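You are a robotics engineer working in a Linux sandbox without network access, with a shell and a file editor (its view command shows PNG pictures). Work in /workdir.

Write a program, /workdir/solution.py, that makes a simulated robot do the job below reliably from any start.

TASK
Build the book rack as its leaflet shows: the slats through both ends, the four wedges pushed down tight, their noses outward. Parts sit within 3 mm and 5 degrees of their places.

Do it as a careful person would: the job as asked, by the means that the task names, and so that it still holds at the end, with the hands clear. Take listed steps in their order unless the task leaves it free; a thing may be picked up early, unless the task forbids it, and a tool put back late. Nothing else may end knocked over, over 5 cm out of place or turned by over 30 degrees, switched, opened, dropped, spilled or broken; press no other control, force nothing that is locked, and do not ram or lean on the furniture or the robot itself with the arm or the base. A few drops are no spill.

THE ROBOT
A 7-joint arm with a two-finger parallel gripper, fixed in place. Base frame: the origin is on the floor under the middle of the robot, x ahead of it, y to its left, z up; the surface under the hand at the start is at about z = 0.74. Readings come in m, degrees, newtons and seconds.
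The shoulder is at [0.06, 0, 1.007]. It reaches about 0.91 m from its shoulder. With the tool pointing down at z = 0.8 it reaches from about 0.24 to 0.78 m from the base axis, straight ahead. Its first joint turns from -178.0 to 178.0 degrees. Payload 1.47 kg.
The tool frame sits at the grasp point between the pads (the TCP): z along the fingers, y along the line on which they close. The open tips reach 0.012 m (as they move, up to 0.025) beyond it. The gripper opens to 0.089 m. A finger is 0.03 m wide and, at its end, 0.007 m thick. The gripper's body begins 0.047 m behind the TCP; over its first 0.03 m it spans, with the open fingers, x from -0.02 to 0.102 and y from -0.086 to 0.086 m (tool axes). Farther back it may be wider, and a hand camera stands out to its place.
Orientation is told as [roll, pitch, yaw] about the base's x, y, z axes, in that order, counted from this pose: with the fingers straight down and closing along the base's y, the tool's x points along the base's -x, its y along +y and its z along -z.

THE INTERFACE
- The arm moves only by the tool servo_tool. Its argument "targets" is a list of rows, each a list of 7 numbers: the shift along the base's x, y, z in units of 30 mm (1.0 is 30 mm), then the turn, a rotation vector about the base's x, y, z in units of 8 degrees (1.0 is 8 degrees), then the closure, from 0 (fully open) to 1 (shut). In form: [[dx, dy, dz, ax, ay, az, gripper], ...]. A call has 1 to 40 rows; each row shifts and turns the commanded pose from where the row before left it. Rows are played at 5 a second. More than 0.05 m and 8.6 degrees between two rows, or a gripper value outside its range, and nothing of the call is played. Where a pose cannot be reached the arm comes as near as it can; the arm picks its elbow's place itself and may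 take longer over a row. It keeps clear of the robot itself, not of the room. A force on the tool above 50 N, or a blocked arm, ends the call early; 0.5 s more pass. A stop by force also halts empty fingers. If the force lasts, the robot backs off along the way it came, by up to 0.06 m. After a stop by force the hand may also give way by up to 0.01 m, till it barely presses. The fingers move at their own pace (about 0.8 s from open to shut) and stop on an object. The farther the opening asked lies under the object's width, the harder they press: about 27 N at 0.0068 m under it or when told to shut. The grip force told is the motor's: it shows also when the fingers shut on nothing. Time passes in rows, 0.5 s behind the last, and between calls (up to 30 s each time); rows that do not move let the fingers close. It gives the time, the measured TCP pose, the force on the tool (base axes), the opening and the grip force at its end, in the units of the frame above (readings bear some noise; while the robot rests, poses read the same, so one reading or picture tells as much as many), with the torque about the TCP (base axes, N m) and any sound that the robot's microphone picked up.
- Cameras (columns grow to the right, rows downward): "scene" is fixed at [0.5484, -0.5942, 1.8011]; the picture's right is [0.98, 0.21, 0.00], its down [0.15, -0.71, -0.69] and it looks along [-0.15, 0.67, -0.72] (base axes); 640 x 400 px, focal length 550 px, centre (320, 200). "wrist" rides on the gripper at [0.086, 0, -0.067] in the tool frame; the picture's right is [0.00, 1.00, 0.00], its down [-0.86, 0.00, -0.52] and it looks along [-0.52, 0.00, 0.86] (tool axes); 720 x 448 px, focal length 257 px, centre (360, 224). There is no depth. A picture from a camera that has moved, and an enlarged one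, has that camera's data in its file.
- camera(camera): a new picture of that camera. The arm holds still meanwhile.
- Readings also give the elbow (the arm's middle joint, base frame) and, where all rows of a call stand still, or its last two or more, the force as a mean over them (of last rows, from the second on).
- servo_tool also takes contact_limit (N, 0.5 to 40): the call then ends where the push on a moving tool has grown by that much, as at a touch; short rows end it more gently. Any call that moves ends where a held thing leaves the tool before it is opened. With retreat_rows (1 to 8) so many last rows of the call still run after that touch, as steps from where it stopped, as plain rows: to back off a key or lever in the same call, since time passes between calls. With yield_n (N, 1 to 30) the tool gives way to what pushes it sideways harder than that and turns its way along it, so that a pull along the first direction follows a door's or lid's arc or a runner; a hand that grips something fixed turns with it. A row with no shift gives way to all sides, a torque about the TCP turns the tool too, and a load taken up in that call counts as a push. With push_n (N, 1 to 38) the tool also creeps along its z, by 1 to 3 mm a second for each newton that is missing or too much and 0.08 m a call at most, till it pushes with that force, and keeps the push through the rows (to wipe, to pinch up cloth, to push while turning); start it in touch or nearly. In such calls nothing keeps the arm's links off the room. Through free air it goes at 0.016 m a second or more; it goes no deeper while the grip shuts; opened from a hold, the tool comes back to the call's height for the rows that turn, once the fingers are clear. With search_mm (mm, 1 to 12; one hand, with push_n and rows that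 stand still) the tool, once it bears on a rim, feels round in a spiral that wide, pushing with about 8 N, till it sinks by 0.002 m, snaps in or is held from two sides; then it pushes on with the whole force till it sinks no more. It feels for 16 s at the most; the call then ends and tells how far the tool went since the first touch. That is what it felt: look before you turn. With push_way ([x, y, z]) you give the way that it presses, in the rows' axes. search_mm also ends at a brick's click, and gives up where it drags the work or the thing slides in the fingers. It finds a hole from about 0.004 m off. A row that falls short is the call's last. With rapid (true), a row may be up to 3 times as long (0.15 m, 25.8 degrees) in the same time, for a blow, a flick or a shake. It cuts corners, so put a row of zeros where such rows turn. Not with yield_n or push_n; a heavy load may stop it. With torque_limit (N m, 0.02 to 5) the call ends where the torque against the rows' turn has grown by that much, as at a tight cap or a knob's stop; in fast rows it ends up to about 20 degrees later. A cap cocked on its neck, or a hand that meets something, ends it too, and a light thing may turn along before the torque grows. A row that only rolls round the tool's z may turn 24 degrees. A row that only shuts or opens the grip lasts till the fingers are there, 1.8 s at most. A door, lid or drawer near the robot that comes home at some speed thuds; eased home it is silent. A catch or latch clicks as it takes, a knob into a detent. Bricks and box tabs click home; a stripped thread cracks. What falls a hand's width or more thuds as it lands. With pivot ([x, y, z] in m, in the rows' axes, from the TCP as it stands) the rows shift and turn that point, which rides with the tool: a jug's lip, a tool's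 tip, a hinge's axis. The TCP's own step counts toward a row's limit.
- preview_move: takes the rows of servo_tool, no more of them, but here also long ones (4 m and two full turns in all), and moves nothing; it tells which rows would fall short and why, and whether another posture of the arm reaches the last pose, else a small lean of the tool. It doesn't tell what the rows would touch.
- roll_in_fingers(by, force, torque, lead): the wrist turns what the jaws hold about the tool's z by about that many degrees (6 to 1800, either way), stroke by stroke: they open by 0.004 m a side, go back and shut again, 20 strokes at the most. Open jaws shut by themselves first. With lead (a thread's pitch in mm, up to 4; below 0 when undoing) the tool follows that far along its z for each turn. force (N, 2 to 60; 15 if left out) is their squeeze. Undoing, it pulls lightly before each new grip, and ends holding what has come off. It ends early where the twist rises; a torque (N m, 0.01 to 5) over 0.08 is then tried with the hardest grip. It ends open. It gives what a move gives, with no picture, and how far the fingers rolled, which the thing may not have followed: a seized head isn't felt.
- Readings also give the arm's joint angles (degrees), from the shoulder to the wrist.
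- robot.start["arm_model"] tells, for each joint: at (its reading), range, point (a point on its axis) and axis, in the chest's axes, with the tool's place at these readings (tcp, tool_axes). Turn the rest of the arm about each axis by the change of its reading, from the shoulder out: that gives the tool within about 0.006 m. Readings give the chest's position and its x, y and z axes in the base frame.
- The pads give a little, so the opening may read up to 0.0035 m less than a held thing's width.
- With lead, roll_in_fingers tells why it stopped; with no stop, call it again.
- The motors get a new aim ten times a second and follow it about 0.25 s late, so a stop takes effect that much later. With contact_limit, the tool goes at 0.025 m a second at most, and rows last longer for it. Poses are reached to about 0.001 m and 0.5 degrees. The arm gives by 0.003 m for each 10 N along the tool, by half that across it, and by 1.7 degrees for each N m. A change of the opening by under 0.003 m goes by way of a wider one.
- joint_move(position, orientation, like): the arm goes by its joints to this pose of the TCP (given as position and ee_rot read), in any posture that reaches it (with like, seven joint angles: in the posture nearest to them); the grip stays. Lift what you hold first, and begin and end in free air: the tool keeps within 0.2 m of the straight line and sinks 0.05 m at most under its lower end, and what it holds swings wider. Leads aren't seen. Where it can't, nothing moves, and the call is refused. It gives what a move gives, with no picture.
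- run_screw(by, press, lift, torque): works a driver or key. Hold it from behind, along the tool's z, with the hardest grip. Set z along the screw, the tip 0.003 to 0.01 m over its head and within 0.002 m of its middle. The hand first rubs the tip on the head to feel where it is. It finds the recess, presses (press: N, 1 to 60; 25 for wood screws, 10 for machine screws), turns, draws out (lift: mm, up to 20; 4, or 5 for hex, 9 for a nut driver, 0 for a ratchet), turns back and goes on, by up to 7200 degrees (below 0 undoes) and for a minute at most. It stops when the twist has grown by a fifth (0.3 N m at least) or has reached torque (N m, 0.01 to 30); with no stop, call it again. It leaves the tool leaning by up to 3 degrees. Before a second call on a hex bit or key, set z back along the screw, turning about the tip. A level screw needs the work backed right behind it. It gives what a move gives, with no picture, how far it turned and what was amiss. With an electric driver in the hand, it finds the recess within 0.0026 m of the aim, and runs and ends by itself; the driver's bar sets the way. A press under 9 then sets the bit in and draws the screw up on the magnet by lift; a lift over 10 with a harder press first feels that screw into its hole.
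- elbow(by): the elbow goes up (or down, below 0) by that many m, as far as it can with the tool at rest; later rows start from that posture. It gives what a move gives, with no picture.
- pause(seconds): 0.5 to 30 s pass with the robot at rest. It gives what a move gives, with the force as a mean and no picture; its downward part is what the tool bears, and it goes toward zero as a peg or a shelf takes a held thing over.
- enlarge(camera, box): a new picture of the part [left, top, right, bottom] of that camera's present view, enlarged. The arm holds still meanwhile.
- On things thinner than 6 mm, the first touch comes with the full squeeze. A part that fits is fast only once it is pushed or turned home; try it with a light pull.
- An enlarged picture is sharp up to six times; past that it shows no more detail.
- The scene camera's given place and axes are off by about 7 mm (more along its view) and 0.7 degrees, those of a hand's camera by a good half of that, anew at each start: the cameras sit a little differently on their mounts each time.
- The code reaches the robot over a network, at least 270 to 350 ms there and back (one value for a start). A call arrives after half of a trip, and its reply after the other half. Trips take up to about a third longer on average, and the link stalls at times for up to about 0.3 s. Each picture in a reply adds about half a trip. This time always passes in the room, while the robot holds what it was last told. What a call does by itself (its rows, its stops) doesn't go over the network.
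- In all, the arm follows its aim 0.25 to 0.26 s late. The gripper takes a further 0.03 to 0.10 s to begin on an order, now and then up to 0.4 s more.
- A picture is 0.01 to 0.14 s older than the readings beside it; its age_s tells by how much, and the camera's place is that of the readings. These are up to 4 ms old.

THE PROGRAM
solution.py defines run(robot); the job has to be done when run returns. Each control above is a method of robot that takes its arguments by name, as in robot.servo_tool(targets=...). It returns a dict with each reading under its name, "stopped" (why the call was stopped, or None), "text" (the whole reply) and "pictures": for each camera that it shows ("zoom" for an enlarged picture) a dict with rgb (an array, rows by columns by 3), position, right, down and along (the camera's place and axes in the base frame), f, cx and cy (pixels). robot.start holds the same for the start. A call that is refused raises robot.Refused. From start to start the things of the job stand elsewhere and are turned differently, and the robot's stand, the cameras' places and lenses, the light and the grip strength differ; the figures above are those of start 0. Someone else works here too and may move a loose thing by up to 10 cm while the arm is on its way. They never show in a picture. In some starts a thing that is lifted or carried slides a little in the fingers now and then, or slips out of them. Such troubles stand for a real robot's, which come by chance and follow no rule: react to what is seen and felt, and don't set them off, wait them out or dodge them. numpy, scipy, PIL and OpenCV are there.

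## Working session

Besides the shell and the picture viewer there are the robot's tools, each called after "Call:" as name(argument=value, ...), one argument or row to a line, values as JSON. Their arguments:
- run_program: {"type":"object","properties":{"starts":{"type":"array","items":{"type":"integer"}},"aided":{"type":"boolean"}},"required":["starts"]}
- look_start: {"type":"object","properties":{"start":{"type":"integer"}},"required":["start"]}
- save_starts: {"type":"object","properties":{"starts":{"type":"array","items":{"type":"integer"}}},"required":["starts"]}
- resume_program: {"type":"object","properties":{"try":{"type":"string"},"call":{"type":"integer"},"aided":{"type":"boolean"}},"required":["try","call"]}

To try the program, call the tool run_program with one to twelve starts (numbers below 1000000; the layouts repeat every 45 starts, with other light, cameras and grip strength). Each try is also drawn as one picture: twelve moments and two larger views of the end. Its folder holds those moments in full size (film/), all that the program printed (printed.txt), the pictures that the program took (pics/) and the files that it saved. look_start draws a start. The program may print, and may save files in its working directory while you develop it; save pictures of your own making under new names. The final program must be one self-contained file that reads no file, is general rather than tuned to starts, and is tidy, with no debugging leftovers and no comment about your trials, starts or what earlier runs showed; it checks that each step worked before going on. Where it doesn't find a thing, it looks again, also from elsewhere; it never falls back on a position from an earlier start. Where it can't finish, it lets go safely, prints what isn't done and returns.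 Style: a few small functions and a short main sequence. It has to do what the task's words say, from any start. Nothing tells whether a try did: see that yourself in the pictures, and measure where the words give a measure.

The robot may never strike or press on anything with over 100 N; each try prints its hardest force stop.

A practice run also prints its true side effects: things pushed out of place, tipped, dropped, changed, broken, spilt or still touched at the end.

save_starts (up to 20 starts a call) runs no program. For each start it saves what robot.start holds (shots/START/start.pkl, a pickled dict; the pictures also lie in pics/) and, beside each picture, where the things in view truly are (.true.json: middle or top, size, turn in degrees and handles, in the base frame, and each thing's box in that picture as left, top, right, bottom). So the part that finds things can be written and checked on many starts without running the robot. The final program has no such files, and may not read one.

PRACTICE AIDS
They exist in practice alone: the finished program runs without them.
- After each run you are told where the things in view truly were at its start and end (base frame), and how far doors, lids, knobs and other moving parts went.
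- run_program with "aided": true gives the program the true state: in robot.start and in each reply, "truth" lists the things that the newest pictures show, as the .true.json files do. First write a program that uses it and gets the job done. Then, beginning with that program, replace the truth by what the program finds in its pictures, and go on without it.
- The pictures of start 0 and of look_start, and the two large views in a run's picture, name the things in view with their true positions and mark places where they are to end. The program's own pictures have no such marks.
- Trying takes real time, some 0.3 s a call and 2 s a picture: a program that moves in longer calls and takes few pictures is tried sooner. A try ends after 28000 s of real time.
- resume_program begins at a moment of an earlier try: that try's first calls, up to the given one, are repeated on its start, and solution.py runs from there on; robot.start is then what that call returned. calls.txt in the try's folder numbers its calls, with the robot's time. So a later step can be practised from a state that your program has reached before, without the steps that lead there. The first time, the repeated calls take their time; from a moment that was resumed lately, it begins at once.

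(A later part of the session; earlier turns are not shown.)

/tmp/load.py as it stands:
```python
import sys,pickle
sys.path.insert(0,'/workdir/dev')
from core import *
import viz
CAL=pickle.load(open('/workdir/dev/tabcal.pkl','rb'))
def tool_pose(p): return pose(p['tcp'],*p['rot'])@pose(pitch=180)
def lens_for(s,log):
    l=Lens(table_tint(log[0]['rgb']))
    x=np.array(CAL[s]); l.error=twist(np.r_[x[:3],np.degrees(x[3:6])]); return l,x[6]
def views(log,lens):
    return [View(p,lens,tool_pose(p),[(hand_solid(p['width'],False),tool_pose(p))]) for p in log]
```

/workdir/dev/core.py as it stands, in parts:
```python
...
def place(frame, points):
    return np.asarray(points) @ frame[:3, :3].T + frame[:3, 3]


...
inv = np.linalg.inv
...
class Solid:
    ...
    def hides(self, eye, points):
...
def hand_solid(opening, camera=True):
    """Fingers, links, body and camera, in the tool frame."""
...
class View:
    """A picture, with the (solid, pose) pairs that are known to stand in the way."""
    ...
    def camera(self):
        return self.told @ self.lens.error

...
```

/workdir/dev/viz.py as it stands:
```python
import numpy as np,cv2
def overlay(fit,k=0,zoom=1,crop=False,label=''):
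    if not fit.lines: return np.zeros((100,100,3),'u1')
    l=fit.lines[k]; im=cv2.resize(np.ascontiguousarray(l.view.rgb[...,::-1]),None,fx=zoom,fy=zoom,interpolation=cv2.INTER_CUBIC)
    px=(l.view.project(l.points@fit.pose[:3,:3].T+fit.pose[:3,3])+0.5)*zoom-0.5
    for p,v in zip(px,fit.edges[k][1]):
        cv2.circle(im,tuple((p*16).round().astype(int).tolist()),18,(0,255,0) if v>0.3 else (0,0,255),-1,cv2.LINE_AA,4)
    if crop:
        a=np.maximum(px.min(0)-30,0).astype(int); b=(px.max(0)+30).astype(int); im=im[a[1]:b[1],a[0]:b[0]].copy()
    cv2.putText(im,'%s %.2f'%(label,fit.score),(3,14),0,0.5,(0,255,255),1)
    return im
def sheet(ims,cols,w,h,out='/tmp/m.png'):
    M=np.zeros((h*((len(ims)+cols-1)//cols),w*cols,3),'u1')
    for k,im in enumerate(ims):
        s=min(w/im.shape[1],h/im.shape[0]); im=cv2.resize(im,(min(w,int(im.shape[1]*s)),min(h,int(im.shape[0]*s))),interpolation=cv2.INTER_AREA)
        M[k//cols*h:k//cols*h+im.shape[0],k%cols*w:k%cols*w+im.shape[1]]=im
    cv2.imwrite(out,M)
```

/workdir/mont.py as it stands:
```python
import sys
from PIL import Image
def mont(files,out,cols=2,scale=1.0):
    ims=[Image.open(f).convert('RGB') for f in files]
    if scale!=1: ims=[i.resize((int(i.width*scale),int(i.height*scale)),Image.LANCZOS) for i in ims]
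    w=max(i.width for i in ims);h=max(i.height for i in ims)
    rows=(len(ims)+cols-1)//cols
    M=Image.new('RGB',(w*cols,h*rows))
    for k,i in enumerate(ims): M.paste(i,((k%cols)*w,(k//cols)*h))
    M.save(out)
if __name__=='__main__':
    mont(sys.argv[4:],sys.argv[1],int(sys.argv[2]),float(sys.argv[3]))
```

```bash
cd /workdir/runs/011_start11; cut -c1-220 log.txt
```

```text
t2 n2 at [  64.7  477.4 1080.6    0.    -0.     0. ] err [ 0.2 -0.1 -0.2  0.   0.   0. ] F [0.5, 0.8, -0.5] [0.01, 0.02, -0.01] w 0.0499 0.1  
t5 n14 at [356.8 375.7 980.4 -68.9   0.1  -0.1] err [-0.2   0.7   0.4   0.06  0.13  0.1 ] F [-0.3, -0.1, -0.6] [0.0, 0.0, 0.03] w 0.0499 0.0  
t6 n2 at [356.7 375.  946.6 -68.8  -0.   -0.1] err [-0.3   0.    1.1  -0.04  0.09  0.2 ] F [0.2, -0.6, 0.8] [-0.03, -0.01, 0.01] w 0.0499 0.1  
fit 1 end score 0.63 off [-0.21  0.7  -0.49  0.29 -0.05  0.21] pose [357.45 374.42 740.01] [   0.29   -0.05 -158.79]
t10 n8 at [357.2 375.4 845.  -68.8  -0.   -0.1] err [ 0.2   0.4  -0.5  -0.04  0.09  0.2 ] F [-0.5, -0.1, 0.3] [0.01, 0.01, -0.01] w 0.0499 0.0  
t11 n2 at [356.6 375.1 845.9 -69.3   0.1  -0.1] err [-0.24  0.42 -0.    0.03  0.2  -0.14] F [-0.3, 0.9, 0.6] [0.03, -0.01, 0.01] w 0.0499 0.0  
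t12 n2 at [356.7 375.2 846.  -68.8   0.1  -0.1] err [-0.46  0.6   0.42  0.07  0.31  0.12] F [0.3, -0.3, 0.0] [0.0, 0.0, -0.04] w 0.0499 0.1  
t13 n2 at [357.4 374.3 844.8 -68.8  -0.   -0.1] err [ 0.   -0.14 -0.38  0.03  0.37  0.28] F [0.5, -0.3, -0.7] [0.01, 0.02, -0.02] w 0.0499 0.1  
t14 n2 at [356.6 375.1 844.6 -69.3   0.1   0.4] err [-0.48  0.1  -1.14  0.27  0.02 -0.06] F [0.2, 0.1, -0.4] [-0.02, 0.01, -0.01] w 0.0499 0.0  
t16 n2 at [357.  374.9 845.4 -69.   -0.3   0.1] err [-0.4  -0.02 -1.06 -0.02 -0.12 -0.  ] F [0.2, -0.3, -0.6] [0.02, 0.01, -0.01] w 0.0499 0.1  
t17 n2 at [357.1 374.9 845.5 -69.   -0.3   0.1] err [-0.3  -0.02 -0.96 -0.02 -0.12 -0.  ] F [-0.3, 0.2, 0.8] [0.12, 0.15, 0.06] w 0.018 28.2  
t20 n7 at [356.8 375.1 897.6 -69.   -0.3   0.1] err [-0.6   0.18  1.14 -0.02 -0.12 -0.  ] F [0.0, -1.2, -1.9] [0.01, -0.01, 0.01] w 0.018 28.4  
t23 n13 at [ 417.9  289.4  895.7 -135.2   -0.1    0. ] err [ 1.04 -0.8  -0.3   0.04  0.17  0.01] F [-0.8, 0.7, -1.6] [0.02, 0.02, -0.06] w 0.018 27.7  
t25 n4 at [ 416.4  289.2  850.3 -135.1   -0.1    0. ] err [-0.46 -1.    0.3   0.04  0.17  0.11] F [-0.8, 1.2, -2.0] [0.0, 0.01, -0.01] w 0.018 28.1  
t26 n1 at [ 416.5  289.   845.6 -135.1   -0.1    0. ] err [-0.36 -1.2   2.6   0.04  0.17  0.11] F [0.6, -0.3, -1.4] [-0.01, 0.01, 0.02] w 0.018 27.9 stopped in row 1: the force on the tool changed by as much as was asked
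    time_s: 26.0 | position: [0.4165, 0.289, 0.8456] | ee_rot: [0.0, -0.1, -135.1] | wrist_force: [0.6, -0.3, -1.4] | ft_torque: [-0.01, 0.01, 0.02] | width: 0.018 | gripper_force: 27.9 | joint angles: [61.3, 8.7, -22.5,
t28 n2 at [ 416.9  289.6  845.  -135.1   -0.     0. ] err [ 0.4   0.6  -0.6   0.07 -0.07  0.  ] F [0.6, 0.1, -0.6] [-0.02, 0.0, -0.03] w 0.0601 0.1  
t29 n4 at [ 416.3  290.3  944.7 -135.1   -0.     0. ] err [-0.2   1.3  -0.9   0.07 -0.07  0.  ] F [-0.7, 0.0, -0.6] [-0.01, 0.03, 0.0] w 0.0601 0.1  
t30 n2 at [ 416.2  290.3  945.  -135.1   -0.     0. ] err [-0.3   1.3  -0.6   0.07 -0.07  0.  ] F [-0.5, -0.3, -0.2] [-0.01, 0.06, 0.0] w 0.0601 0.0  
t32 n2 at [ 416.2  291.7  980.8 -135.1   -0.     0. ] err [-0.3   2.7   0.8   0.07 -0.07  0.  ] F [0.1, 0.6, 0.0] [-0.01, 0.02, -0.01] w 0.0601 0.0  
t36 n17 at [ 134.2  587.9  977.2 -129.2   -0.     0.3] err [ 0.2   0.9  -2.8  -0.19 -0.23 -0.2 ] F [-0.2, -0.5, -0.4] [0.0, 0.0, -0.01] w 0.0601 0.1  
t38 n4 at [ 136.3  585.3  882.5 -129.2   -0.     0.4] err [ 2.3  -1.7  -2.17 -0.25 -0.31 -0.2 ] F [-0.1, 0.4, -0.5] [0.0, -0.01, 0.01] w 0.0601 0.0  
fit 2 slat score 0.70 off [ 0.43 -0.06  0.25 -0.01  0.56  0.28] pose [133.68 586.7  767.25] [  -0.01    0.56 -128.72]
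t41 n8 at [ 133.6  587.9  784.  -128.8    0.3    0.2] err [ 0.03  1.34 -0.92 -0.33  0.   -0.08] F [0.1, 0.3, 0.4] [0.0, 0.01, 0.05] w 0.0601 0.1  
t42 n2 at [ 134.1  586.8  784.  -128.8    0.8    0. ] err [ 0.55  1.3  -1.65 -0.08 -0.15 -0.15] F [0.0, -0.2, -0.1] [0.02, -0.03, -0.02] w 0.0601 0.1  
t43 n2 at [ 133.9  586.9  785.3 -128.7    0.8    0. ] err [ 0.77  1.59 -1.08  0.06 -0.27 -0.11] F [1.1, -0.3, 0.1] [-0.01, 0.03, -0.01] w 0.0601 0.0  
t44 n2 at [ 133.4  586.2  785.  -128.7    0.4   -0.2] err [ 0.53  1.16 -1.07  0.02  0.01 -0.09] F [0.5, -0.4, -0.3] [0.01, 0.0, 0.01] w 0.0601 0.1  
t46 n2 at [ 133.3  586.2  785.2 -128.7    0.8    0. ] err [ 0.3   0.87 -0.81  0.21 -0.19 -0.08] F [-0.7, 0.5, 0.8] [-0.01, 0.02, 0.01] w 0.0601 0.0  
t47 n2 at [ 134.2  586.6  785.1 -128.8    0.8    0. ] err [ 0.98  0.98 -0.68  0.35 -0.32 -0.16] F [-0.7, 0.4, 0.7] [-0.01, 0.0, 0.01] w 0.0601 0.1  
t48 n2 at [ 133.8  586.8  785.1 -128.7    0.4   -0.1] err [ 0.58  1.18 -0.68  0.1   0.01 -0.06] F [-0.3, 0.3, 0.3] [-0.04, 0.04, -0.01] w 0.042 27.2  
t51 n7 at [ 133.   587.6  834.4 -128.8    0.4    0.2] err [-0.22  1.98 -1.38 -0.09 -0.22 -0.16] F [-0.4, 0.1, -1.0] [0.01, 0.0, 0.01] w 0.042 27.6  
t53 n6 at [ 133.2  585.8  980.3 -128.8    0.3    0.3] err [-0.02  0.18  0.3  -0.23 -0.24 -0.16] F [-0.4, 1.2, -1.0] [-0.01, 0.0, 0.01] w 0.042 27.2  
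t57 n16 at [281.5 381.2 978.  -45.   -0.1  -0.1] err [ 0.48  1.85 -2.    0.04  0.05 -0.02] F [-1.3, 0.1, -0.6] [-0.01, 0.0, 0.02] w 0.042 27.4  
t59 n7 at [280.4 380.1 800.7 -45.   -0.1   0. ] err [-0.62  0.75 -2.65  0.11 -0.02 -0.02] F [0.9, 0.1, -0.6] [0.03, 0.01, 0.01] w 0.042 27.6  
fit 3 held score 0.73 off [-0.03 -0.07 -0.47  0.03 -0.89 -0.04] pose [280.39 379.89 782.6 ] [  0.05  -0.81 -45.04]
fit 4 end score 0.69 off [-0.19  1.02  0.03  0.   -0.1   0.13] pose [416.41 289.15 740.53] [ -0.    -0.1  135.13]
  slat in mortise frame [-71.49   1.34  -3.22   0.05  -0.91  -0.16] tip [53.5   0.99 -1.24]
t63 n10 at [288.4 372.3 805.1 -45.    1.   -0.2] err [ 0.09  2.15 -1.66  0.18  0.15 -0.21] F [0.2, -0.1, -1.2] [-0.01, 0.04, -0.01] w 0.042 27.4  
t64 n2 at [288.3 371.9 804.8 -45.    1.   -0.2] err [ 0.56  2.87 -1.17  0.23  0.28 -0.36] F [0.3, 0.9, -0.5] [0.0, 0.02, 0.0] w 0.042 27.8  
t66 n2 at [287.  370.2 805.  -44.5   0.6   0. ] err [-0.24  1.97 -0.42  0.15 -0.   -0.01] F [0.5, -0.6, -0.4] [0.01, -0.02, -0.04] w 0.042 27.5  
t67 n2 at [287.1 370.2 803.9 -44.6   0.6   0. ] err [-0.69  1.41 -0.81  0.09 -0.21  0.13] F [0.0, -0.3, -0.2] [-0.01, -0.01, 0.0] w 0.042 27.4  
t68 n2 at [288.4 371.2 804.6 -45.1   1.   -0.2] err [ 0.14  1.85 -0.28  0.17  0.01 -0.2 ] F [-0.6, 0.0, -1.9] [0.03, 0.03, 0.02] w 0.042 27.8  
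t70 n2 at [287.4 370.2 804.5 -45.1   1.   -0.2] err [-0.29  1.09  0.01  0.23  0.15 -0.43] F [0.0, -0.1, -0.5] [-0.05, 0.01, 0.0] w 0.042 27.3  
fit 5 held score 0.74 off [-0.54  0.07 -0.23  0.02 -0.27 -0.03] pose [287.04 370.87 785.92] [ -0.05   0.01 -45.17]
fit 6 end score 0.69 off [-0.09  0.15  0.01 -0.04  0.03 -0.01] pose [416.37 288.98 740.55] [ -0.04  -0.07 135.11]
  slat in mortise frame [-60.48  -0.21   0.22  -0.1   -0.06  -0.28] tip [64.52 -0.83  0.34]
t72 n5 at [290.6 369.2 804.9 -44.6   1.   -0.2] err [ 0.19  2.15  0.66  0.1   0.17 -0.24] F [-0.1, 0.6, -0.3] [0.0, 0.0, 0.01] w 0.042 27.2  
t74 n2 at [291.1 368.1 803.7 -44.6   1.   -0.2] err [ 1.07  1.9  -0.02  0.01  0.18 -0.08] F [-0.6, 0.1, 0.3] [0.0, -0.02, 0.0] w 0.042 27.6  
t75 n2 at [289.1 368.4 805.  -44.6   0.8   0.3] err [-0.15  2.17  0.84  0.12 -0.3   0.06] F [0.0, 0.3, 0.0] [0.02, 0.0, 0.01] w 0.042 28.0  
t76 n2 at [289.9 367.4 803.7 -45.1   1.   -0.2] err [-0.18  1.38  0.14 -0.02 -0.19 -0.28] F [1.0, -0.4, -0.2] [-0.01, 0.02, 0.0] w 0.042 27.6  
t78 n2 at [290.7 367.8 804.5 -44.6   1.5  -0.1] err [ 0.44  1.19  0.51  0.31  0.11 -0.03] F [0.1, -0.2, -0.4] [0.01, 0.06, 0.0] w 0.042 27.4  
t79 n2 at [290.2 368.8 804.3 -44.6   1.   -0.2] err [0.4  1.92 0.51 0.13 0.07 0.12] F [-0.2, -0.7, -0.7] [-0.01, 0.02, -0.01] w 0.042 27.3  
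fit 7 held score 0.72 off [-0.09  0.02  0.02  0.02 -0.02 -0.  ] pose [289.7  369.18 785.83] [ -0.09  -0.   -44.71]
fit 8 end score 0.67 off [ 0.03 -0.02 -0.    0.   -0.    0.  ] pose [416.36 289.01 740.54] [ -0.04  -0.07 135.12]
  slat in mortise frame [-57.37   0.46   0.13  -0.13  -0.07   0.17] tip [67.63  0.84  0.29]
t82 n7 at [293.9 363.9 804.  -45.1   1.   -0.2] err [-0.84  2.68  0.29  0.    0.05 -0.19] F [0.1, 0.2, -0.6] [-0.01, -0.01, -0.01] w 0.042 27.5  
t84 n2 at [295.4 363.4 803.6 -45.1   1.   -0.2] err [-0.32  2.78 -0.29 -0.1   0.04 -0.45] F [-0.5, 0.2, -1.3] [-0.03, 0.04, 0.02] w 0.042 27.6  
t85 n2 at [295.3 363.3 804.5 -44.6   1.3   0.4] err [-0.21  2.89  0.12  0.44 -0.18 -0.21] F [-0.1, 0.4, -0.4] [0.0, 0.01, 0.0] w 0.042 27.4  
t86 n2 at [295.1 362.9 804.  -44.6   1.   -0.3] err [-0.28  2.62 -0.16  0.14 -0.08 -0.06] F [-0.6, 0.3, -0.1] [-0.04, 0.0, 0.01] w 0.042 27.8  
t87 n2 at [295.1 363.  804.1 -44.6   1.   -0.2] err [-0.31  2.52 -0.23  0.05 -0.1   0.09] F [0.1, -0.4, -1.3] [0.01, -0.01, 0.0] w 0.042 27.3  
t88 n2 at [295.6 362.1 803.9 -44.9   1.3  -0.2] err [ 0.16  1.51 -0.53  0.16  0.1  -0.06] F [-0.6, 0.7, -0.4] [-0.01, 0.02, 0.01] w 0.042 27.1  
fit 9 held score 0.72 off [ 0.07 -0.    0.03  0.05  0.01  0.01] pose [295.07 362.76 785.35] [  0.03   0.29 -45.04]
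fit 10 end score 0.68 off [ 0.05  0.08  0.   -0.01  0.03  0.01] pose [416.27 288.98 740.54] [ -0.05  -0.04 135.13]
  slat in mortise frame [-48.98  -0.17  -0.26  -0.03   0.25  -0.17] tip [76.02 -0.55 -0.8 ]
t92 n6 at [299.5 358.8 804.6 -44.9   1.2  -0.1] err [ 0.45  1.38 -0.04  0.3   0.16 -0.19] F [1.3, 0.3, -0.7] [-0.01, -0.09, 0.03] w 0.042 27.2  
fit 11 held score 0.72 off [-0.05  0.07  0.16  0.01  0.09 -0.04] pose [298.63 359.62 786.43] [  0.05   0.3  -45.04]
fit 12 end score 0.67 off [-0.   -0.03  0.   -0.01  0.03 -0.02] pose [416.29 289.   740.55] [ -0.06  -0.01 135.11]
  slat in mortise frame [-44.2    0.04   0.9   -0.01   0.29  -0.15] tip [80.8  -0.28  0.27]
t95 n8 at [305.2 353.4 803.3 -44.8   0.7  -0.3] err [ 0.08  2.17 -0.61  0.03  0.1  -0.22] F [0.0, -0.4, 0.8] [-0.02, -0.06, 0.0] w 0.042 28.0  
fit 13 held score 0.72 off [ 0.04 -0.07  0.05  0.03 -0.11  0.04] pose [304.71 353.89 785.03] [ -0.02  -0.39 -44.91]
fit 14 end score 0.67 off [-0.32 -0.27  0.03 -0.01 -0.02  0.09] pose [416.71 288.97 740.58] [ -0.08  -0.03 135.2 ]
  slat in mortise frame [-36.24   0.2   -0.56  -0.1   -0.42  -0.11] tip [88.75 -0.04  0.35]
t99 n9 at [313.5 345.9 804.  -44.8   1.    0.1] err [ 0.53  2.7  -0.49  0.18 -0.14 -0.32] F [-0.4, 0.5, -1.2] [0.03, 0.08, 0.02] w 0.042 27.7  
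fit 15 held score 0.74 off [ 0.03 -0.02  0.33  0.    0.18  0.01] pose [313.06 346.41 785.88] [  0.36   0.12 -44.91]
fit 16 end score 0.38 off [-1.58 -1.04  0.08 -0.01 -0.34  0.14] pose [418.57 288.6  740.66] [ -0.09  -0.37 135.35]
  slat in mortise frame [-26.97   0.03  -0.47   0.28  -0.25  -0.26] tip [98.03 -0.53  0.08]
t103 n11 at [323.4 335.1 804.4 -44.3   1.2  -0.2] err [-0.29  2.39 -0.3   0.13 -0.13 -0.04] F [0.4, 0.9, -0.4] [-0.01, 0.0, 0.05] w 0.042 27.6  
fit 17 held score 0.73 off [ 0.25  0.    0.08 -0.04  0.07  0.01] pose [322.69 335.67 786.46] [ -0.06   0.46 -44.37]
fit 18 end score 0.30 off [-1.93 -1.77  0.22  0.02 -0.49  0.23] pose [421.19 288.49 740.87] [ -0.07  -0.86 135.57]
  slat in mortise frame [-15.04  -2.2   -0.91  -0.13  -0.4    0.06] tip [109.96  -2.07  -0.04]
t108 n11 at [336.3 326.8 805.1 -44.6   1.7  -0.1] err [ 0.6   2.85 -0.22  0.2  -0.12 -0.28] F [-0.9, 0.3, 0.8] [-0.09, -0.05, -0.1] w 0.042 28.2  
fit 19 held score 0.71 off [ 0.03 -0.    0.17 -0.05  0.06 -0.02] pose [335.76 327.1  787.55] [ -0.01   0.98 -44.64]
fit 20 end score 0.11 off [-0.78  3.08 -0.07  0.03  0.11  0.35] pose [419.59 285.74 740.78] [ -0.04  -0.74 135.93]
  slat in mortise frame [-0.6   4.44  0.62 -0.04  0.24 -0.56] tip [124.4    3.21   0.11]
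t111 n6 at [335.7 322.3 804.  -43.6   1.3  -0.1] err [ 1.39  3.35 -0.82  0.09 -0.25  0.11] F [1.4, 2.5, 1.2] [-0.13, -0.22, 0.26] w 0.042 27.8  
fit 21 held score 0.70 off [ 0.    0.01 -0.04 -0.   -0.1   0.03] pose [335.47 322.77 786.29] [  0.08   0.48 -43.65]
fit 22 end score 0.10 off [-1.27  1.54  0.06  0.06 -0.17  0.32] pose [419.43 283.76 740.83] [  0.01  -0.92 136.25]
  slat in mortise frame [ 0.65  3.11 -0.95  0.09 -0.44  0.1 ] tip [125.65   3.32   0.01]
t114 n2 at [335.5 321.4 803.7 -43.9   1.6   0. ] err [ 1.19  2.45 -1.12  0.37 -0.1  -0.19] F [0.3, 0.1, 0.8] [0.01, -0.02, -0.02] w 0.0523 0.1  
t116 n10 at [333.8 320.9 864.  -43.9   1.6   0.1] err [-0.51  1.95 -0.82  0.44 -0.17 -0.19] F [0.7, 0.1, -0.4] [0.0, 0.01, 0.02] w 0.0523 0.1  
fit 23 free score 0.69 off [ 0.93  1.95 -2.83 -0.1  -2.65  0.47] pose [334.85 321.77 784.41] [ -0.12  -1.73 -43.28]
fit 24 end score 0.19 off [-1.08 -3.4  -0.02  0.11 -1.35  0.1 ] pose [422.56 285.46 740.8 ] [  0.12  -2.27 136.35]
  slat in mortise frame [-1.18 -1.36 -5.    0.   -4.    0.36]
   truth rack end [0.433, 0.275, 0.802] 137.0 0 [0.74, 0.864]
   truth rack end [0.435, 0.126, 0.811] 24.0 0 [0.749, 0.873]
   truth slat [0.068, 0.64, 0.767] 51.0 0 [0.761, 0.773]
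   truth slat [0.335, 0.322, 0.783] 137.0 1 [0.775, 0.792]
   truth wedge [0.524, 0.064, 0.782] -47.0 1 [0.75, 0.814]
   truth wedge [0.564, 0.102, 0.782] -47.0 1 [0.75, 0.814]
   truth wedge [0.605, 0.139, 0.782] -47.0 1 [0.75, 0.814]
   truth wedge [0.645, 0.177, 0.782] -47.0 1 [0.75, 0.814]
t120 n2 at [334.1 321.1 863.8 -43.9   1.6   0. ] err [-0.21  2.15 -1.02  0.37 -0.1  -0.19] F [0.0, -0.7, 0.6] [0.03, 0.01, -0.02] w 0.0599 0.0  
t122 n5 at [335.1 320.4 981.3 -43.9   1.6   0.1] err [ 0.79  1.45  1.3   0.44 -0.17 -0.19] F [-0.4, -0.4, 0.4] [0.02, 0.0, 0.04] w 0.0599 0.0  
t126 n17 at [  66.5  641.6  979.2 -129.3   -0.1    0.4] err [-1.5   1.6  -0.8  -0.33 -0.25 -0.3 ] F [-0.1, 0.2, -0.3] [0.0, 0.0, 0.0] w 0.0599 0.1  
t128 n4 at [  69.4  640.7  884.7 -129.3   -0.1    0.4] err [ 1.4   0.7   0.03 -0.33 -0.25 -0.3 ] F [-0.6, -1.0, 0.4] [-0.02, -0.01, 0.04] w 0.0599 0.1  
fit 25 slat score 0.69 off [ 0.3   0.61 -0.16  0.03  0.49  0.28] pose [ 68.29 639.38 766.84] [   0.03    0.49 -128.71]
t130 n8 at [  67.5  641.   784.3 -128.8    0.4    0.2] err [-0.69  1.73 -0.2  -0.18 -0.08 -0.09] F [0.6, 0.9, -0.4] [0.01, 0.02, -0.01] w 0.0599 0.1  
t132 n2 at [  68.1  640.4  784.3 -128.8    0.4    0.2] err [-0.63  2.51 -0.37 -0.32 -0.14 -0.16] F [0.7, -0.1, 0.0] [0.01, -0.03, 0.01] w 0.0599 0.2  
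t133 n2 at [  68.4  639.9  785.  -128.8    0.6   -0.3] err [-0.4   2.92  0.17 -0.    0.07 -0.22] F [-0.4, -0.4, 0.1] [0.01, 0.01, 0.01] w 0.0599 0.1  
t134 n2 at [  68.5  638.7  784.4 -128.8    0.4    0.2] err [-0.13  2.22 -0.03 -0.24 -0.05 -0.29] F [0.0, 0.4, 0.6] [0.03, 0.02, -0.03] w 0.0599 0.0  
t135 n2 at [  67.8  638.4  784.5 -128.8    0.4    0.2] err [-0.58  1.47 -0.02 -0.38 -0.11 -0.36] F [0.1, 0.7, 0.5] [-0.02, -0.01, 0.03] w 0.0599 0.1  
t137 n2 at [  68.7  638.9  784.3 -128.8    0.6   -0.2] err [ 0.01  1.27 -0.22 -0.12  0.02 -0.42] F [-0.6, 0.9, -0.7] [-0.02, 0.03, -0.03] w 0.0599 0.0  
t138 n2 at [  68.7  638.9  784.3 -128.8    0.6   -0.3] err [ 0.01  1.27 -0.22 -0.06  0.1  -0.42] F [0.5, -0.1, -1.1] [-0.05, 0.0, 0.0] w 0.0417 28.1  
t140 n7 at [  68.5  640.   835.4 -128.8    0.6   -0.3] err [-0.19  2.37  0.88 -0.06  0.1  -0.42] F [0.2, 0.1, -0.2] [0.01, 0.0, -0.01] w 0.0417 27.1  
t142 n6 at [  68.6  641.5  978.7 -128.8    0.5   -0.2] err [-0.09  3.87 -1.3  -0.2   0.08 -0.42] F [-0.1, -0.3, -0.2] [0.0, 0.02, -0.03] w 0.0417 27.6  
t147 n17 at [332.5 420.6 979.2 -44.    2.3  -0.4] err [-0.17  2.73 -0.8  -0.02 -0.09 -0.27] F [-0.3, 0.0, -0.1] [-0.03, -0.03, -0.01] w 0.0417 28.1  
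t149 n7 at [332.3 420.7 808.  -44.    2.5  -0.1] err [-0.37  2.83 -1.44  0.34 -0.15 -0.28] F [0.1, -0.6, -1.0] [0.01, 0.0, 0.01] w 0.0417 27.8  
fit 26 held score 0.71 off [-0.3   0.51  0.77  0.04 -0.44  0.  ] pose [331.59 421.24 791.42] [  0.22   1.96 -43.93]
fit 27 end score 0.00 off [-0.3   1.88  0.   -0.02 -0.03 -0.01] pose [421.48 283.89 740.79] [  0.11  -2.3  136.34]
  slat in mortise frame [-72.75   4.24  -0.76   0.34  -0.34  -0.27] tip [52.24  3.64 -0.02]
t153 n11 at [340.  408.9 810.  -43.5   2.6  -0.6] err [ 0.84  2.98  0.24  0.08 -0.25 -0.03] F [0.1, 0.3, -0.4] [-0.01, 0.0, -0.02] w 0.0417 28.0  
t154 n2 at [337.9 408.1 809.  -44.    3.1  -0.4] err [-0.29  2.31  0.57  0.36 -0.11 -0.35] F [0.1, 0.1, -0.6] [0.03, 0.0, -0.04] w 0.0417 27.9  
t156 n2 at [338.2 409.3 808.7 -43.5   2.6  -0.6] err [-0.71  3.    0.81  0.06 -0.23 -0.05] F [-0.2, -0.1, -0.6] [0.01, 0.0, -0.01] w 0.0417 27.5  
t157 n2 at [338.  409.  807.9 -44.    3.1  -0.4] err [-1.38  3.15  0.31  0.34 -0.08 -0.36] F [-0.1, -0.4, -0.5] [0.03, 0.0, 0.0] w 0.0417 27.6  
t158 n2 at [339.4 408.6 807.6 -43.6   2.8  -0.6] err [-0.61  2.96 -0.33  0.17 -0.06 -0.16] F [0.0, 0.7, -0.4] [-0.01, 0.0, 0.0] w 0.0417 27.8  
t159 n2 at [338.5 408.4 808.3 -43.6   2.8  -0.6] err [-1.03  2.64 -0.21  0.08 -0.02 -0.04] F [-0.2, -0.1, -0.6] [0.02, 0.03, 0.03] w 0.0417 27.4  
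fit 28 held score 0.75 off [ 0.25 -0.05 -0.71 -0.01 -0.4  -0.03] pose [337.87 408.59 790.91] [ -0.21   1.83 -43.56]
fit 29 end score 0.49 off [ 0.6   0.74 -0.08  0.07  0.2   0.18] pose [420.53 283.77 740.74] [  0.17  -2.1  136.53]
  slat in mortise frame [-58.6    0.58  -0.11  -0.04  -0.27  -0.09] tip [66.4   0.39  0.48]
t162 n5 at [339.9 407.7 808.5 -43.6   3.2  -0.4] err [-0.57  3.74 -0.05  0.28 -0.01 -0.11] F [0.5, 0.3, -0.6] [0.02, -0.01, 0.01] w 0.0417 27.4  
t164 n2 at [340.3 406.8 808.7 -43.6   3.2  -0.4] err [ 0.19  3.71  0.27  0.44 -0.   -0.18] F [0.3, -0.9, -0.3] [-0.01, -0.03, -0.03] w 0.0417 27.9  
t165 n2 at [339.4 406.4 808.4 -43.6   2.8  -0.6] err [-0.03  3.46  0.26  0.18 -0.14 -0.23] F [-0.6, 0.2, -0.6] [0.01, 0.0, 0.01] w 0.0417 27.6  
t166 n2 at [339.4 406.4 808.4 -43.6   2.8  -0.6] err [-0.07  3.3   0.31  0.   -0.26 -0.28] F [-0.3, 0.0, -2.1] [0.02, 0.06, -0.03] w 0.0417 27.1  
t167 n2 at [339.4 406.4 808.2 -43.6   3.2  -0.4] err [-0.11  3.13  0.16  0.25 -0.21 -0.35] F [-0.1, 0.8, -0.7] [-0.01, 0.02, 0.0] w 0.0417 27.8  
t169 n2 at [339.4 406.3 808.1 -43.6   3.2  -0.4] err [-0.14  2.86 -0.05  0.41 -0.2  -0.41] F [0.2, -0.1, -0.3] [0.01, 0.0, -0.03] w 0.0417 27.7  
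fit 30 held score 0.74 off [-0.18  0.03 -0.16  0.01 -0.16 -0.03] pose [338.45 407.18 790.49] [ -0.09   2.13 -43.58]
fit 31 end score 0.44 off [-1.16 -0.3   0.13 -0.07 -0.38 -1.32] pose [421.58 283.19 740.83] [  0.16  -2.48 135.21]
  slat in mortise frame [-59.36  -3.69  -1.63   0.02  -0.35   1.2 ] tip [65.61 -1.06 -0.87]
t173 n9 at [348.  402.9 808.8 -44.6   3.4  -0.9] err [-0.91  3.34 -0.48  0.   -0.09 -0.16] F [-1.3, -0.4, -0.3] [0.01, 0.03, -0.03] w 0.0417 27.8  
t174 n2 at [348.7 403.  809.  -44.6   3.7  -0.3] err [-0.82  3.83 -0.62  0.33 -0.19 -0.  ] F [-0.9, 0.0, -1.4] [0.06, -0.01, 0.0] w 0.0417 27.9  
t175 n2 at [349.1 401.5 809.3 -45.1   3.9  -0.8] err [-0.48  2.79 -0.49  0.31  0.23 -0.31] F [0.6, 0.1, 1.2] [0.01, -0.01, -0.03] w 0.0417 27.5  
t176 n2 at [349.4 402.4 809.  -44.6   3.2  -0.5] err [ 0.09  2.96 -0.73  0.05 -0.15 -0.03] F [-0.2, -0.2, -0.4] [-0.02, -0.01, 0.0] w 0.0417 28.0  
t178 n2 at [348.7 401.8 809.9 -45.1   3.7  -0.3] err [-0.1   2.34 -0.01  0.34 -0.17 -0.37] F [-0.1, -0.6, 0.6] [0.01, 0.03, -0.02] w 0.0417 27.6  
t179 n2 at [348.5 403.3 808.9 -44.6   3.7  -0.4] err [-0.36  3.35 -0.47  0.46 -0.17 -0.09] F [0.2, -0.3, -0.6] [-0.03, 0.01, -0.04] w 0.0417 27.2  
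fit 32 held score 0.75 off [ 0.    0.02 -0.01  0.   -0.08 -0.02] pose [347.42 404.39 791.51] [  0.     2.53 -44.6 ]
fit 33 end score 0.45 off [ 0.05 -0.27 -0.    0.03  0.05  0.  ] pose [421.73 283.41 740.83] [  0.18  -2.43 135.21]
  slat in mortise frame [-50.99   0.37  -0.09   0.18   0.1    0.18] tip [74.01  0.77 -0.31]
t182 n7 at [351.9 399.  809.8 -44.7   3.4  -1. ] err [-1.61  3.89  0.49 -0.   -0.02  0.04] F [0.8, -0.4, -0.1] [0.02, -0.02, 0.03] w 0.0417 27.6  
fit 34 held score 0.74 off [-0.24 -0.03  0.02 -0.    0.03  0.02] pose [350.51 400.16 791.93] [ -0.61   2.22 -44.63]
fit 35 end score 0.52 off [ 0.25  0.28 -0.03  0.05  0.13  0.18] pose [421.36 283.39 740.81] [  0.23  -2.29 135.39]
  slat in mortise frame [-45.38   0.19   0.91  -0.38  -0.07  -0.02] tip [79.62  0.15  1.07]
t186 n9 at [360.5 390.2 808.  -44.9   3.2  -0.5] err [-0.04  2.18  0.39 -0.11 -0.27 -0.22] F [0.8, 0.9, -0.7] [0.01, -0.03, 0.1] w 0.0417 28.1  
fit 36 held score 0.73 off [-0.05 -0.04  0.03  0.03  0.01  0.02] pose [359.13 391.37 790.43] [ -0.1    2.1  -44.88]
fit 37 end score 0.54 off [-1.33  2.09  0.    0.05 -0.08 -0.25] pose [420.84 280.96 740.77] [  0.29  -2.37 135.14]
  slat in mortise frame [-34.56   1.51  -0.23   0.19  -0.27  -0.02] tip [90.44  1.46  0.36]
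t190 n8 at [365.9 383.1 808.5 -44.9   3.6  -0.6] err [-0.28  2.59  1.15  0.02 -0.29 -0.2 ] F [-1.2, 0.5, 0.5] [-0.13, -0.2, 0.02] w 0.0417 27.0  
fit 38 held score 0.73 off [0.08 0.01 0.12 0.01 0.05 0.  ] pose [364.71 383.76 791.35] [ -0.21   2.43 -44.81]
fit 39 end score 0.35 off [-0.41  2.53  0.    0.03  0.06 -0.02] pose [419.34 278.88 740.76] [  0.32  -2.31 135.12]
  slat in mortise frame [-25.66   2.51   1.2    0.1    0.12   0.07] tip [99.34  2.66  0.93]
t194 n11 at [372.8 372.3 806.1 -44.7   3.8  -0.6] err [-1.27  3.28  0.27  0.39 -0.11  0.04] F [-2.5, 2.2, 1.4] [-0.01, -0.18, 0.08] w 0.0417 27.6  
fit 40 held score 0.74 off [ 0.03  0.02  0.28  0.04 -1.21  0.04] pose [371.48 373.28 788.8 ] [ -0.17   1.46 -44.58]
fit 41 end score 0.29 off [-0.52  3.6  -0.02  0.01  0.05 -0.05] pose [417.16 275.97 740.74] [  0.33  -2.26 135.06]
  slat in mortise frame [-13.89   3.37  -0.76   0.14  -0.81   0.35] tip [111.1    4.14   1.  ]
t199 n11 at [379.7 360.8 805.4 -45.3   4.3  -0.9] err [-1.93  4.   -0.41  0.12 -0.23 -0.21] F [-1.8, 2.8, 0.2] [0.03, -0.24, 0.03] w 0.0417 27.9  
fit 42 held score 0.73 off [ 0.09  0.06  0.46  0.07 -0.53 -0.05] pose [378.49 361.87 788.55] [ -0.35   1.51 -45.21]
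fit 43 end score 0.08 off [ 0.02  0.42 -0.01  0.    0.   -0.  ] pose [416.85 275.68 740.74] [  0.33  -2.26 135.06]
  slat in mortise frame [-0.85  0.65 -0.5  -0.02 -0.74 -0.27] tip [124.14   0.06   1.12]
t202 n5 at [381.6 358.3 805.9 -45.1   4.9  -0.7] err [-1.81  3.97 -0.02  0.1  -0.48 -0.32] F [-3.4, 3.1, 0.7] [-0.07, -0.25, -0.01] w 0.0417 27.4  
fit 44 held score 0.72 off [-0.    0.    0.05  0.   -0.25 -0.04] pose [380.37 359.33 789.03] [ -0.23   1.75 -45.06]
fit 45 end score 0.09 off [ 0.06 -0.01 -0.    0.   -0.01 -0.06] pose [416.82 275.73 740.73] [  0.33  -2.27 135.  ]
  slat in mortise frame [ 2.27  0.08  0.09  0.1  -0.52 -0.07] tip [127.26  -0.07   1.23]
t206 n2 at [381.5 358.4 805.  -45.    4.6  -0.6] err [-1.91  4.07 -0.92 -0.04 -0.76 -0.22] F [-0.8, -0.7, -0.7] [-0.02, 0.0, 0.0] w 0.0521 0.1  
t208 n10 at [382.  357.4 865.7 -45.    5.2  -0.9] err [-1.41  3.07 -0.22  0.17 -0.13 -0.2 ] F [-0.3, -0.1, -0.6] [0.02, 0.01, -0.01] w 0.0521 0.1  
fit 46 free score 0.38 off [-0.7   0.05 -2.18 -0.08  1.18  0.71] pose [378.18 361.46 786.88] [ -0.37   3.45 -44.3 ]
fit 47 end score 0.19 off [-1.41  3.2  -0.07 -0.28 -0.09 -0.09] pose [415.55 272.48 740.63] [  0.05  -2.36 134.91]
  slat in mortise frame [-2.22  3.31 -2.43 -0.36  1.09  0.79]
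   truth rack end [0.436, 0.257, 0.807] 132.0 6 [0.74, 0.873]
   truth rack end [0.445, 0.114, 0.811] 23.0 0 [0.749, 0.873]
   truth slat [0.378, 0.363, 0.774] 135.0 8 [0.749, 0.798]
   truth slat [0.344, 0.31, 0.776] 132.0 7 [0.753, 0.8]
   truth wedge [0.533, 0.049, 0.782] -48.0 2 [0.749, 0.814]
   truth wedge [0.574, 0.086, 0.782] -48.0 2 [0.749, 0.814]
   truth wedge [0.614, 0.123, 0.782] -48.0 2 [0.749, 0.814]
   truth wedge [0.655, 0.16, 0.782] -48.0 2 [0.749, 0.814]
```

View /workdir/runs/011_start11/film.png

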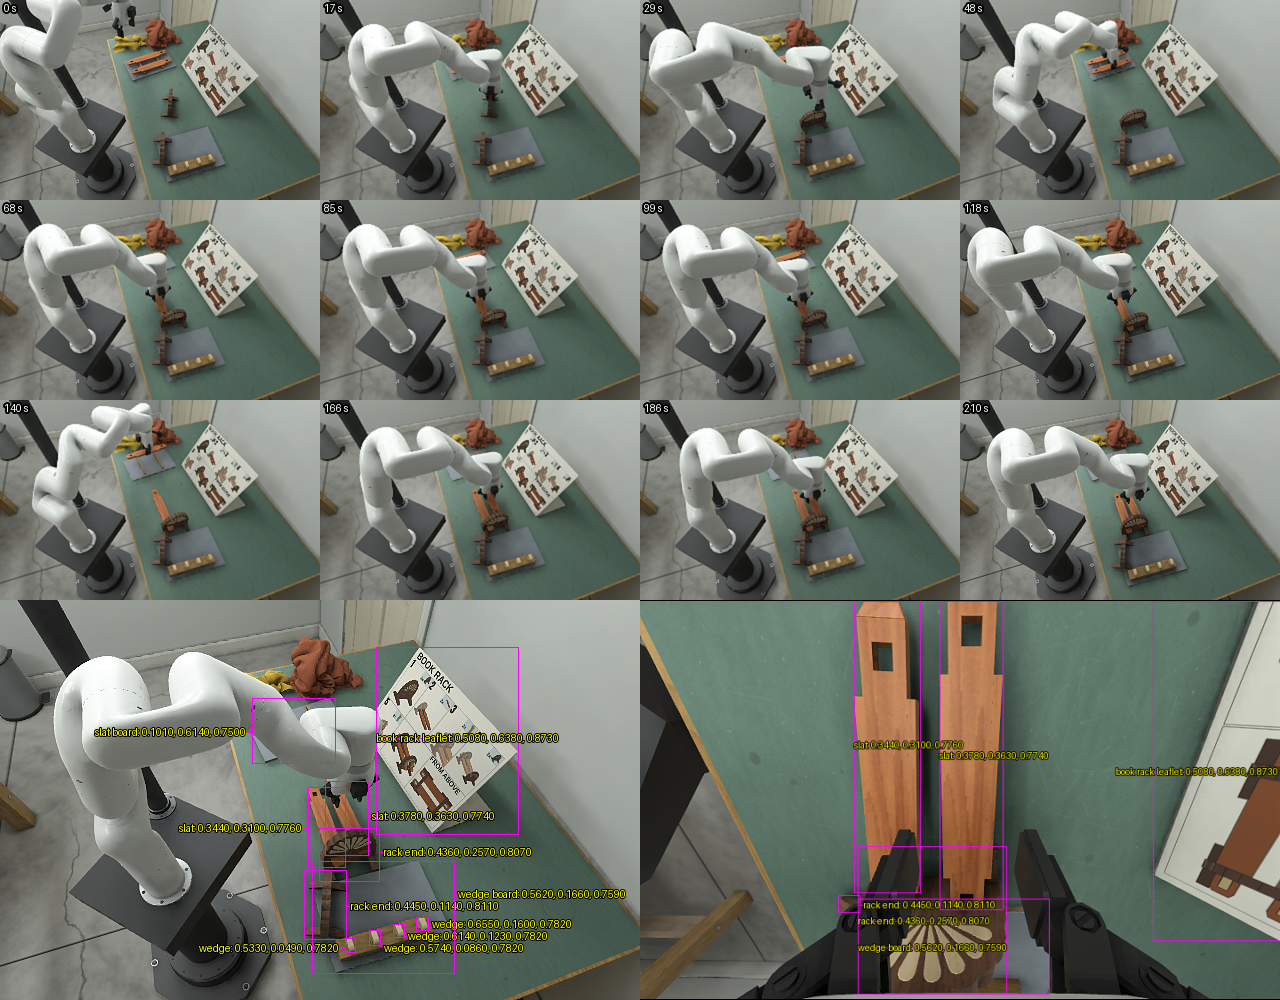

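```bash
cd /workdir/runs/011_start11; rm -f /tmp/m.png; python3 ../../mont.py /tmp/m.png 3 0.85 fit005_0.png fit006_1.png fit010_1.png fit014_1.png fit016_1.png fit018_1.png fit020_1.png fit022_1.png fit024_1.png fit023_0.png fit037_1.png fit045_1.png; head -30 calls.txt | cut -c1-200
```

```text
1 1.5 s servo_tool
2 5.2 s servo_tool
3 6.4 s servo_tool
4 6.8 s enlarge
5 9.5 s servo_tool
6 10.7 s servo_tool
7 11.9 s servo_tool
8 13.2 s servo_tool
9 14.4 s servo_tool
10 15.7 s servo_tool
11 17.3 s servo_tool
12 19.6 s servo_tool
13 23.0 s servo_tool
14 24.6 s servo_tool
15 26.0 s servo_tool
16 27.7 s servo_tool
17 29.3 s servo_tool
18 30.5 s servo_tool
19 31.8 s servo_tool
20 36.0 s servo_tool
21 37.6 s servo_tool
22 38.0 s enlarge
23 40.7 s servo_tool
24 41.9 s servo_tool
25 43.1 s servo_tool
26 44.4 s servo_tool
27 45.6 s servo_tool
28 46.8 s servo_tool
29 48.5 s servo_tool
30 50.7 s servo_toolTraceback (most recent call last):
  File "/workdir/runs/011_start11/../../mont.py", line 12, in <module>
    mont(sys.argv[4:],sys.argv[1],int(sys.argv[2]),float(sys.argv[3]))
    ~~~~^^^^^^^^^^^^^^^^^^^^^^^^^^^^^^^^^^^^^^^^^^^^^^^^^^^^^^^^^^^^^^
  File "/workdir/runs/011_start11/../../mont.py", line 4, in mont
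    ims=[Image.open(f).convert('RGB') for f in files]
         ~~~~~~~~~~^^^
    fp = builtins.open(filename, "rb")
FileNotFoundError: [Errno 2] No such file or directory: 'fit016_1.png'
```

View /tmp/m.png

```text
The path /tmp/m.png does not exist. Please provide a valid path.
```

```bash
cd /workdir/runs/011_start11; ls | tr '\n' ' '; ls pics | wc -l;  rm -f /tmp/m.png; python3 ../../mont.py /tmp/m.png 3 0.85 $(ls fit*_1.png | head -12)
```

```text
calls.txt film film.png fit001_0.png fit002_0.png fit003_0.png fit003_1.png fit004_0.png fit004_1.png fit005_0.png fit005_1.png fit006_0.png fit006_1.png fit007_0.png fit007_1.png fit008_0.png fit008_1.png fit009_0.png fit009_1.png fit010_0.png fit010_1.png fit011_0.png fit011_1.png fit012_0.png fit012_1.png fit013_0.png fit013_1.png fit014_0.png fit014_1.png fit015_0.png fit015_1.png fit016_0.png fit017_0.png fit017_1.png fit018_0.png fit018_1.png fit019_0.png fit019_1.png fit020_0.png fit020_1.png fit021_0.png fit021_1.png fit022_0.png fit022_1.png fit023_0.png fit023_1.png fit024_0.png fit024_1.png fit025_0.png fit026_0.png fit026_1.png fit028_0.png fit028_1.png fit029_0.png fit029_1.png fit030_0.png fit030_1.png fit031_0.png fit031_1.png fit032_0.png fit032_1.png fit033_0.png fit033_1.png fit034_0.png fit034_1.png fit035_0.png fit035_1.png fit036_0.png fit036_1.png fit037_0.png fit037_1.png fit038_0.png fit038_1.png fit039_0.png fit039_1.png fit040_0.png fit040_1.png fit041_0.png fit041_1.png fit042_0.png fit042_1.png fit043_0.png fit044_0.png fit044_1.png fit045_0.png fit046_0.png fit046_1.png fit047_0.png fit047_1.png log.pkl log.txt pics printed.txt solution.py 102
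```

View /tmp/m.png

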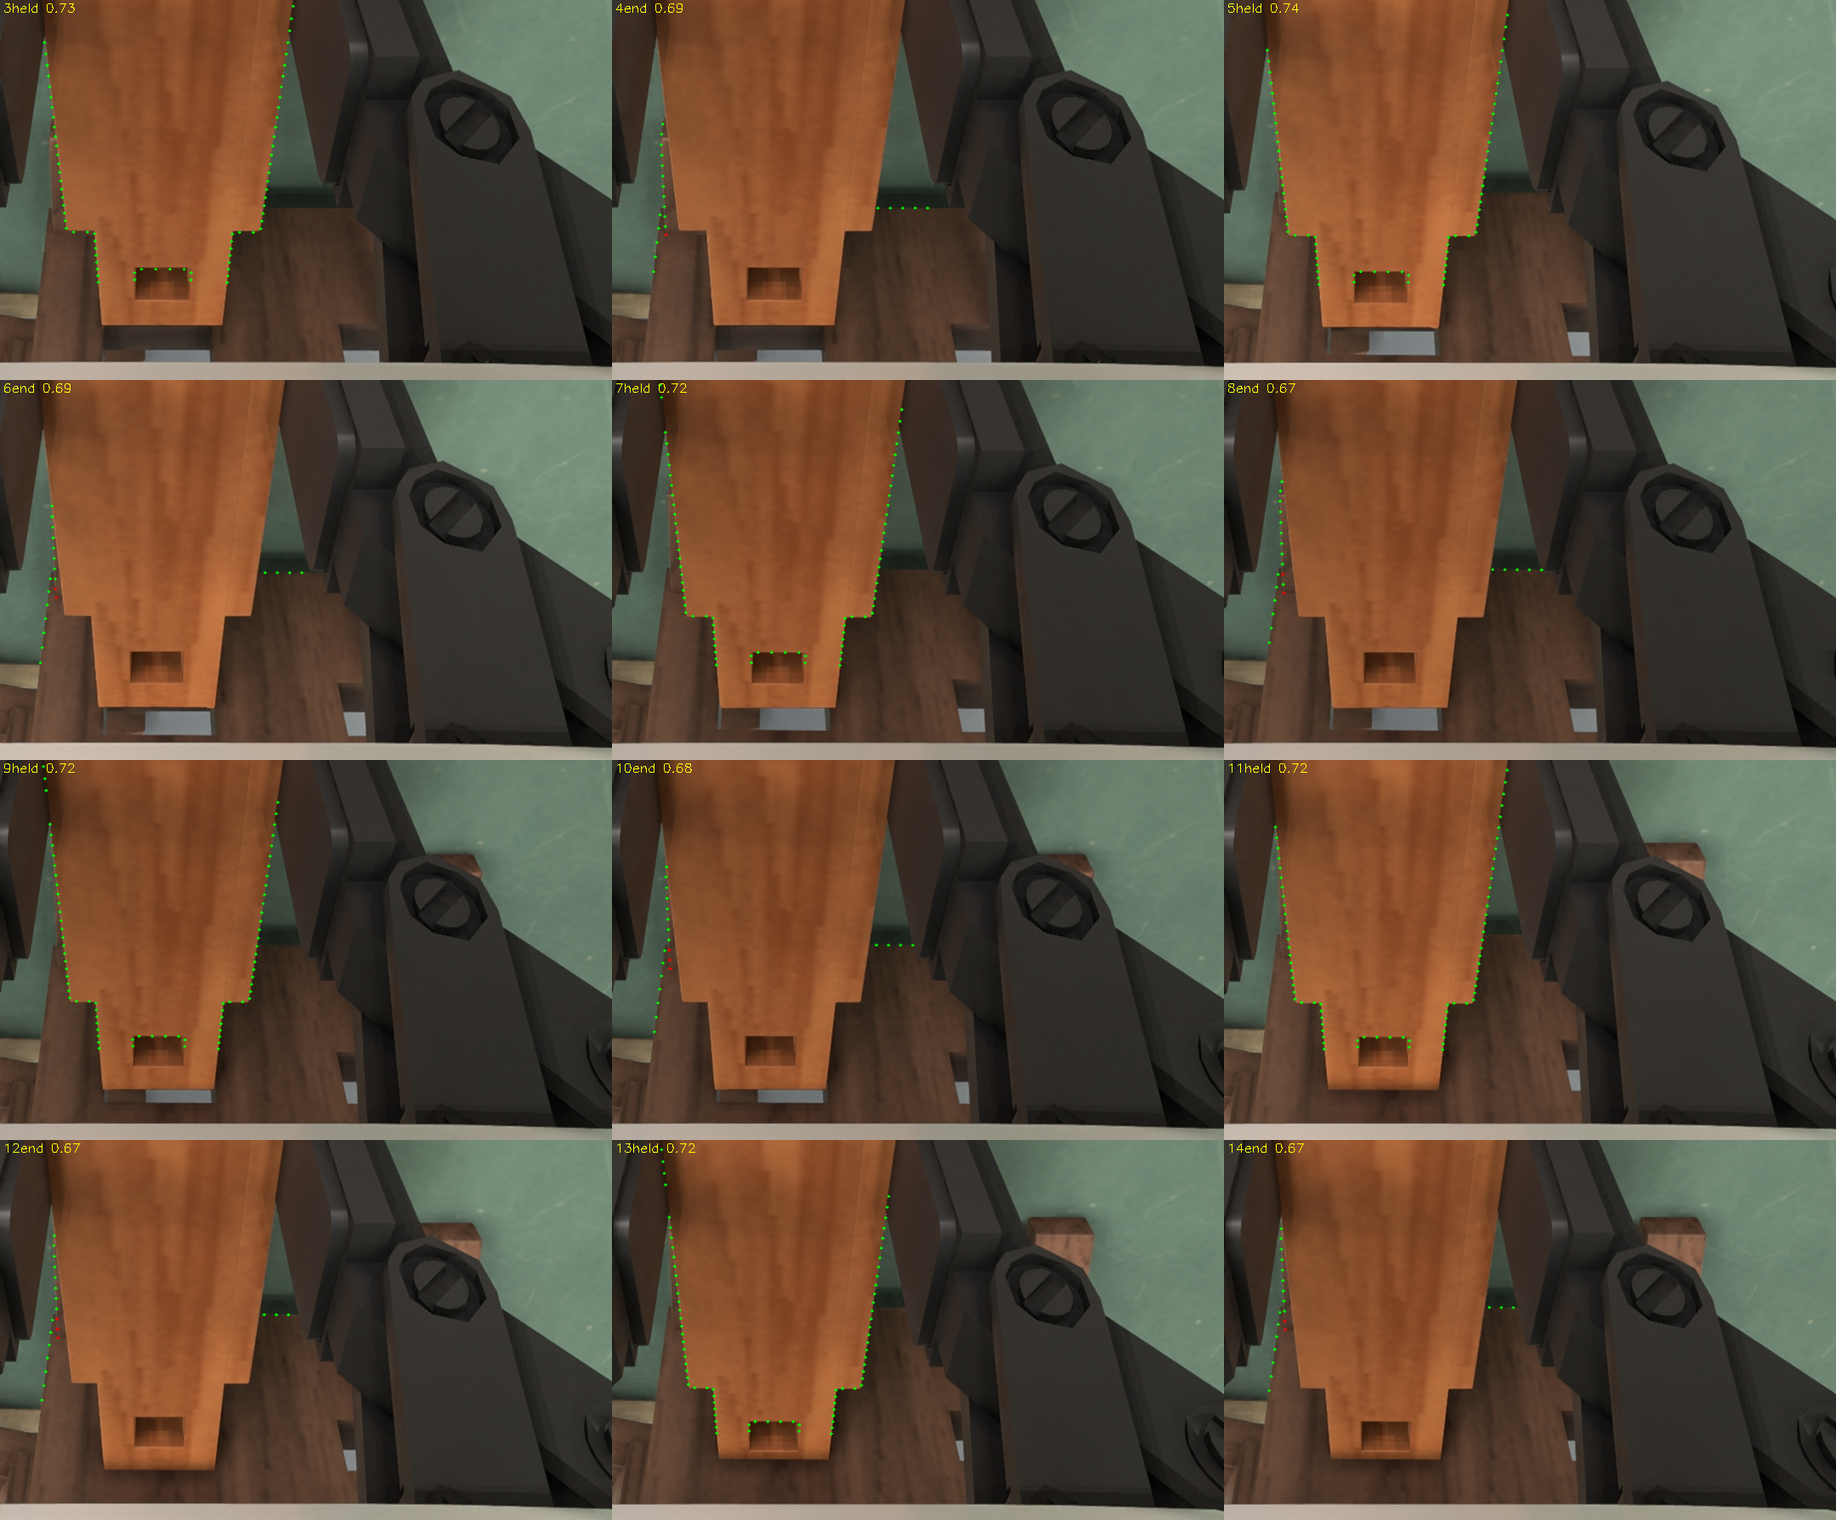

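```bash
cat > /tmp/b.py <<'E'
exec(open('/tmp/load.py').read())
ims=[]
s=11
log=pickle.load(open(f'/workdir/runs/010_start{s}/log.pkl','rb'))
lens,dz=lens_for(s,log)
for p in [p for p in log if p['tag']=='fing'][0::2]:
    T=tool_pose(p['tcp'],*p['rot'][::-1]); v=View(p,lens); H=hand_solid(p['width'],False)
    im=np.ascontiguousarray(v.rgb[...,::-1]); im=(255*(im/255.)**0.5).astype('u1')
    U,W=np.meshgrid(np.arange(720),np.arange(448)); d=np.c_[(np.c_[U.ravel(),W.ravel()]-v.centre)/v.f,np.ones(U.size)]*.3
    m=H.hides(place(inv(T),v.camera[:3,3]),place(inv(T)@v.camera,d)).reshape(448,720).astype('u1')
    cv2.drawContours(im,cv2.findContours(m,cv2.RETR_LIST,cv2.CHAIN_APPROX_NONE)[0],-1,(0,0,255),1)
    ims.append(im)
viz.sheet(ims,2,900,560)
E
sed -i 's/^def tool_pose(p)/def tool_of(p)/; s/tool_pose(p)/tool_of(p)/g' /tmp/load.py; rm -f /tmp/m.png; python3 /tmp/b.py
```

```text
(no output)
```

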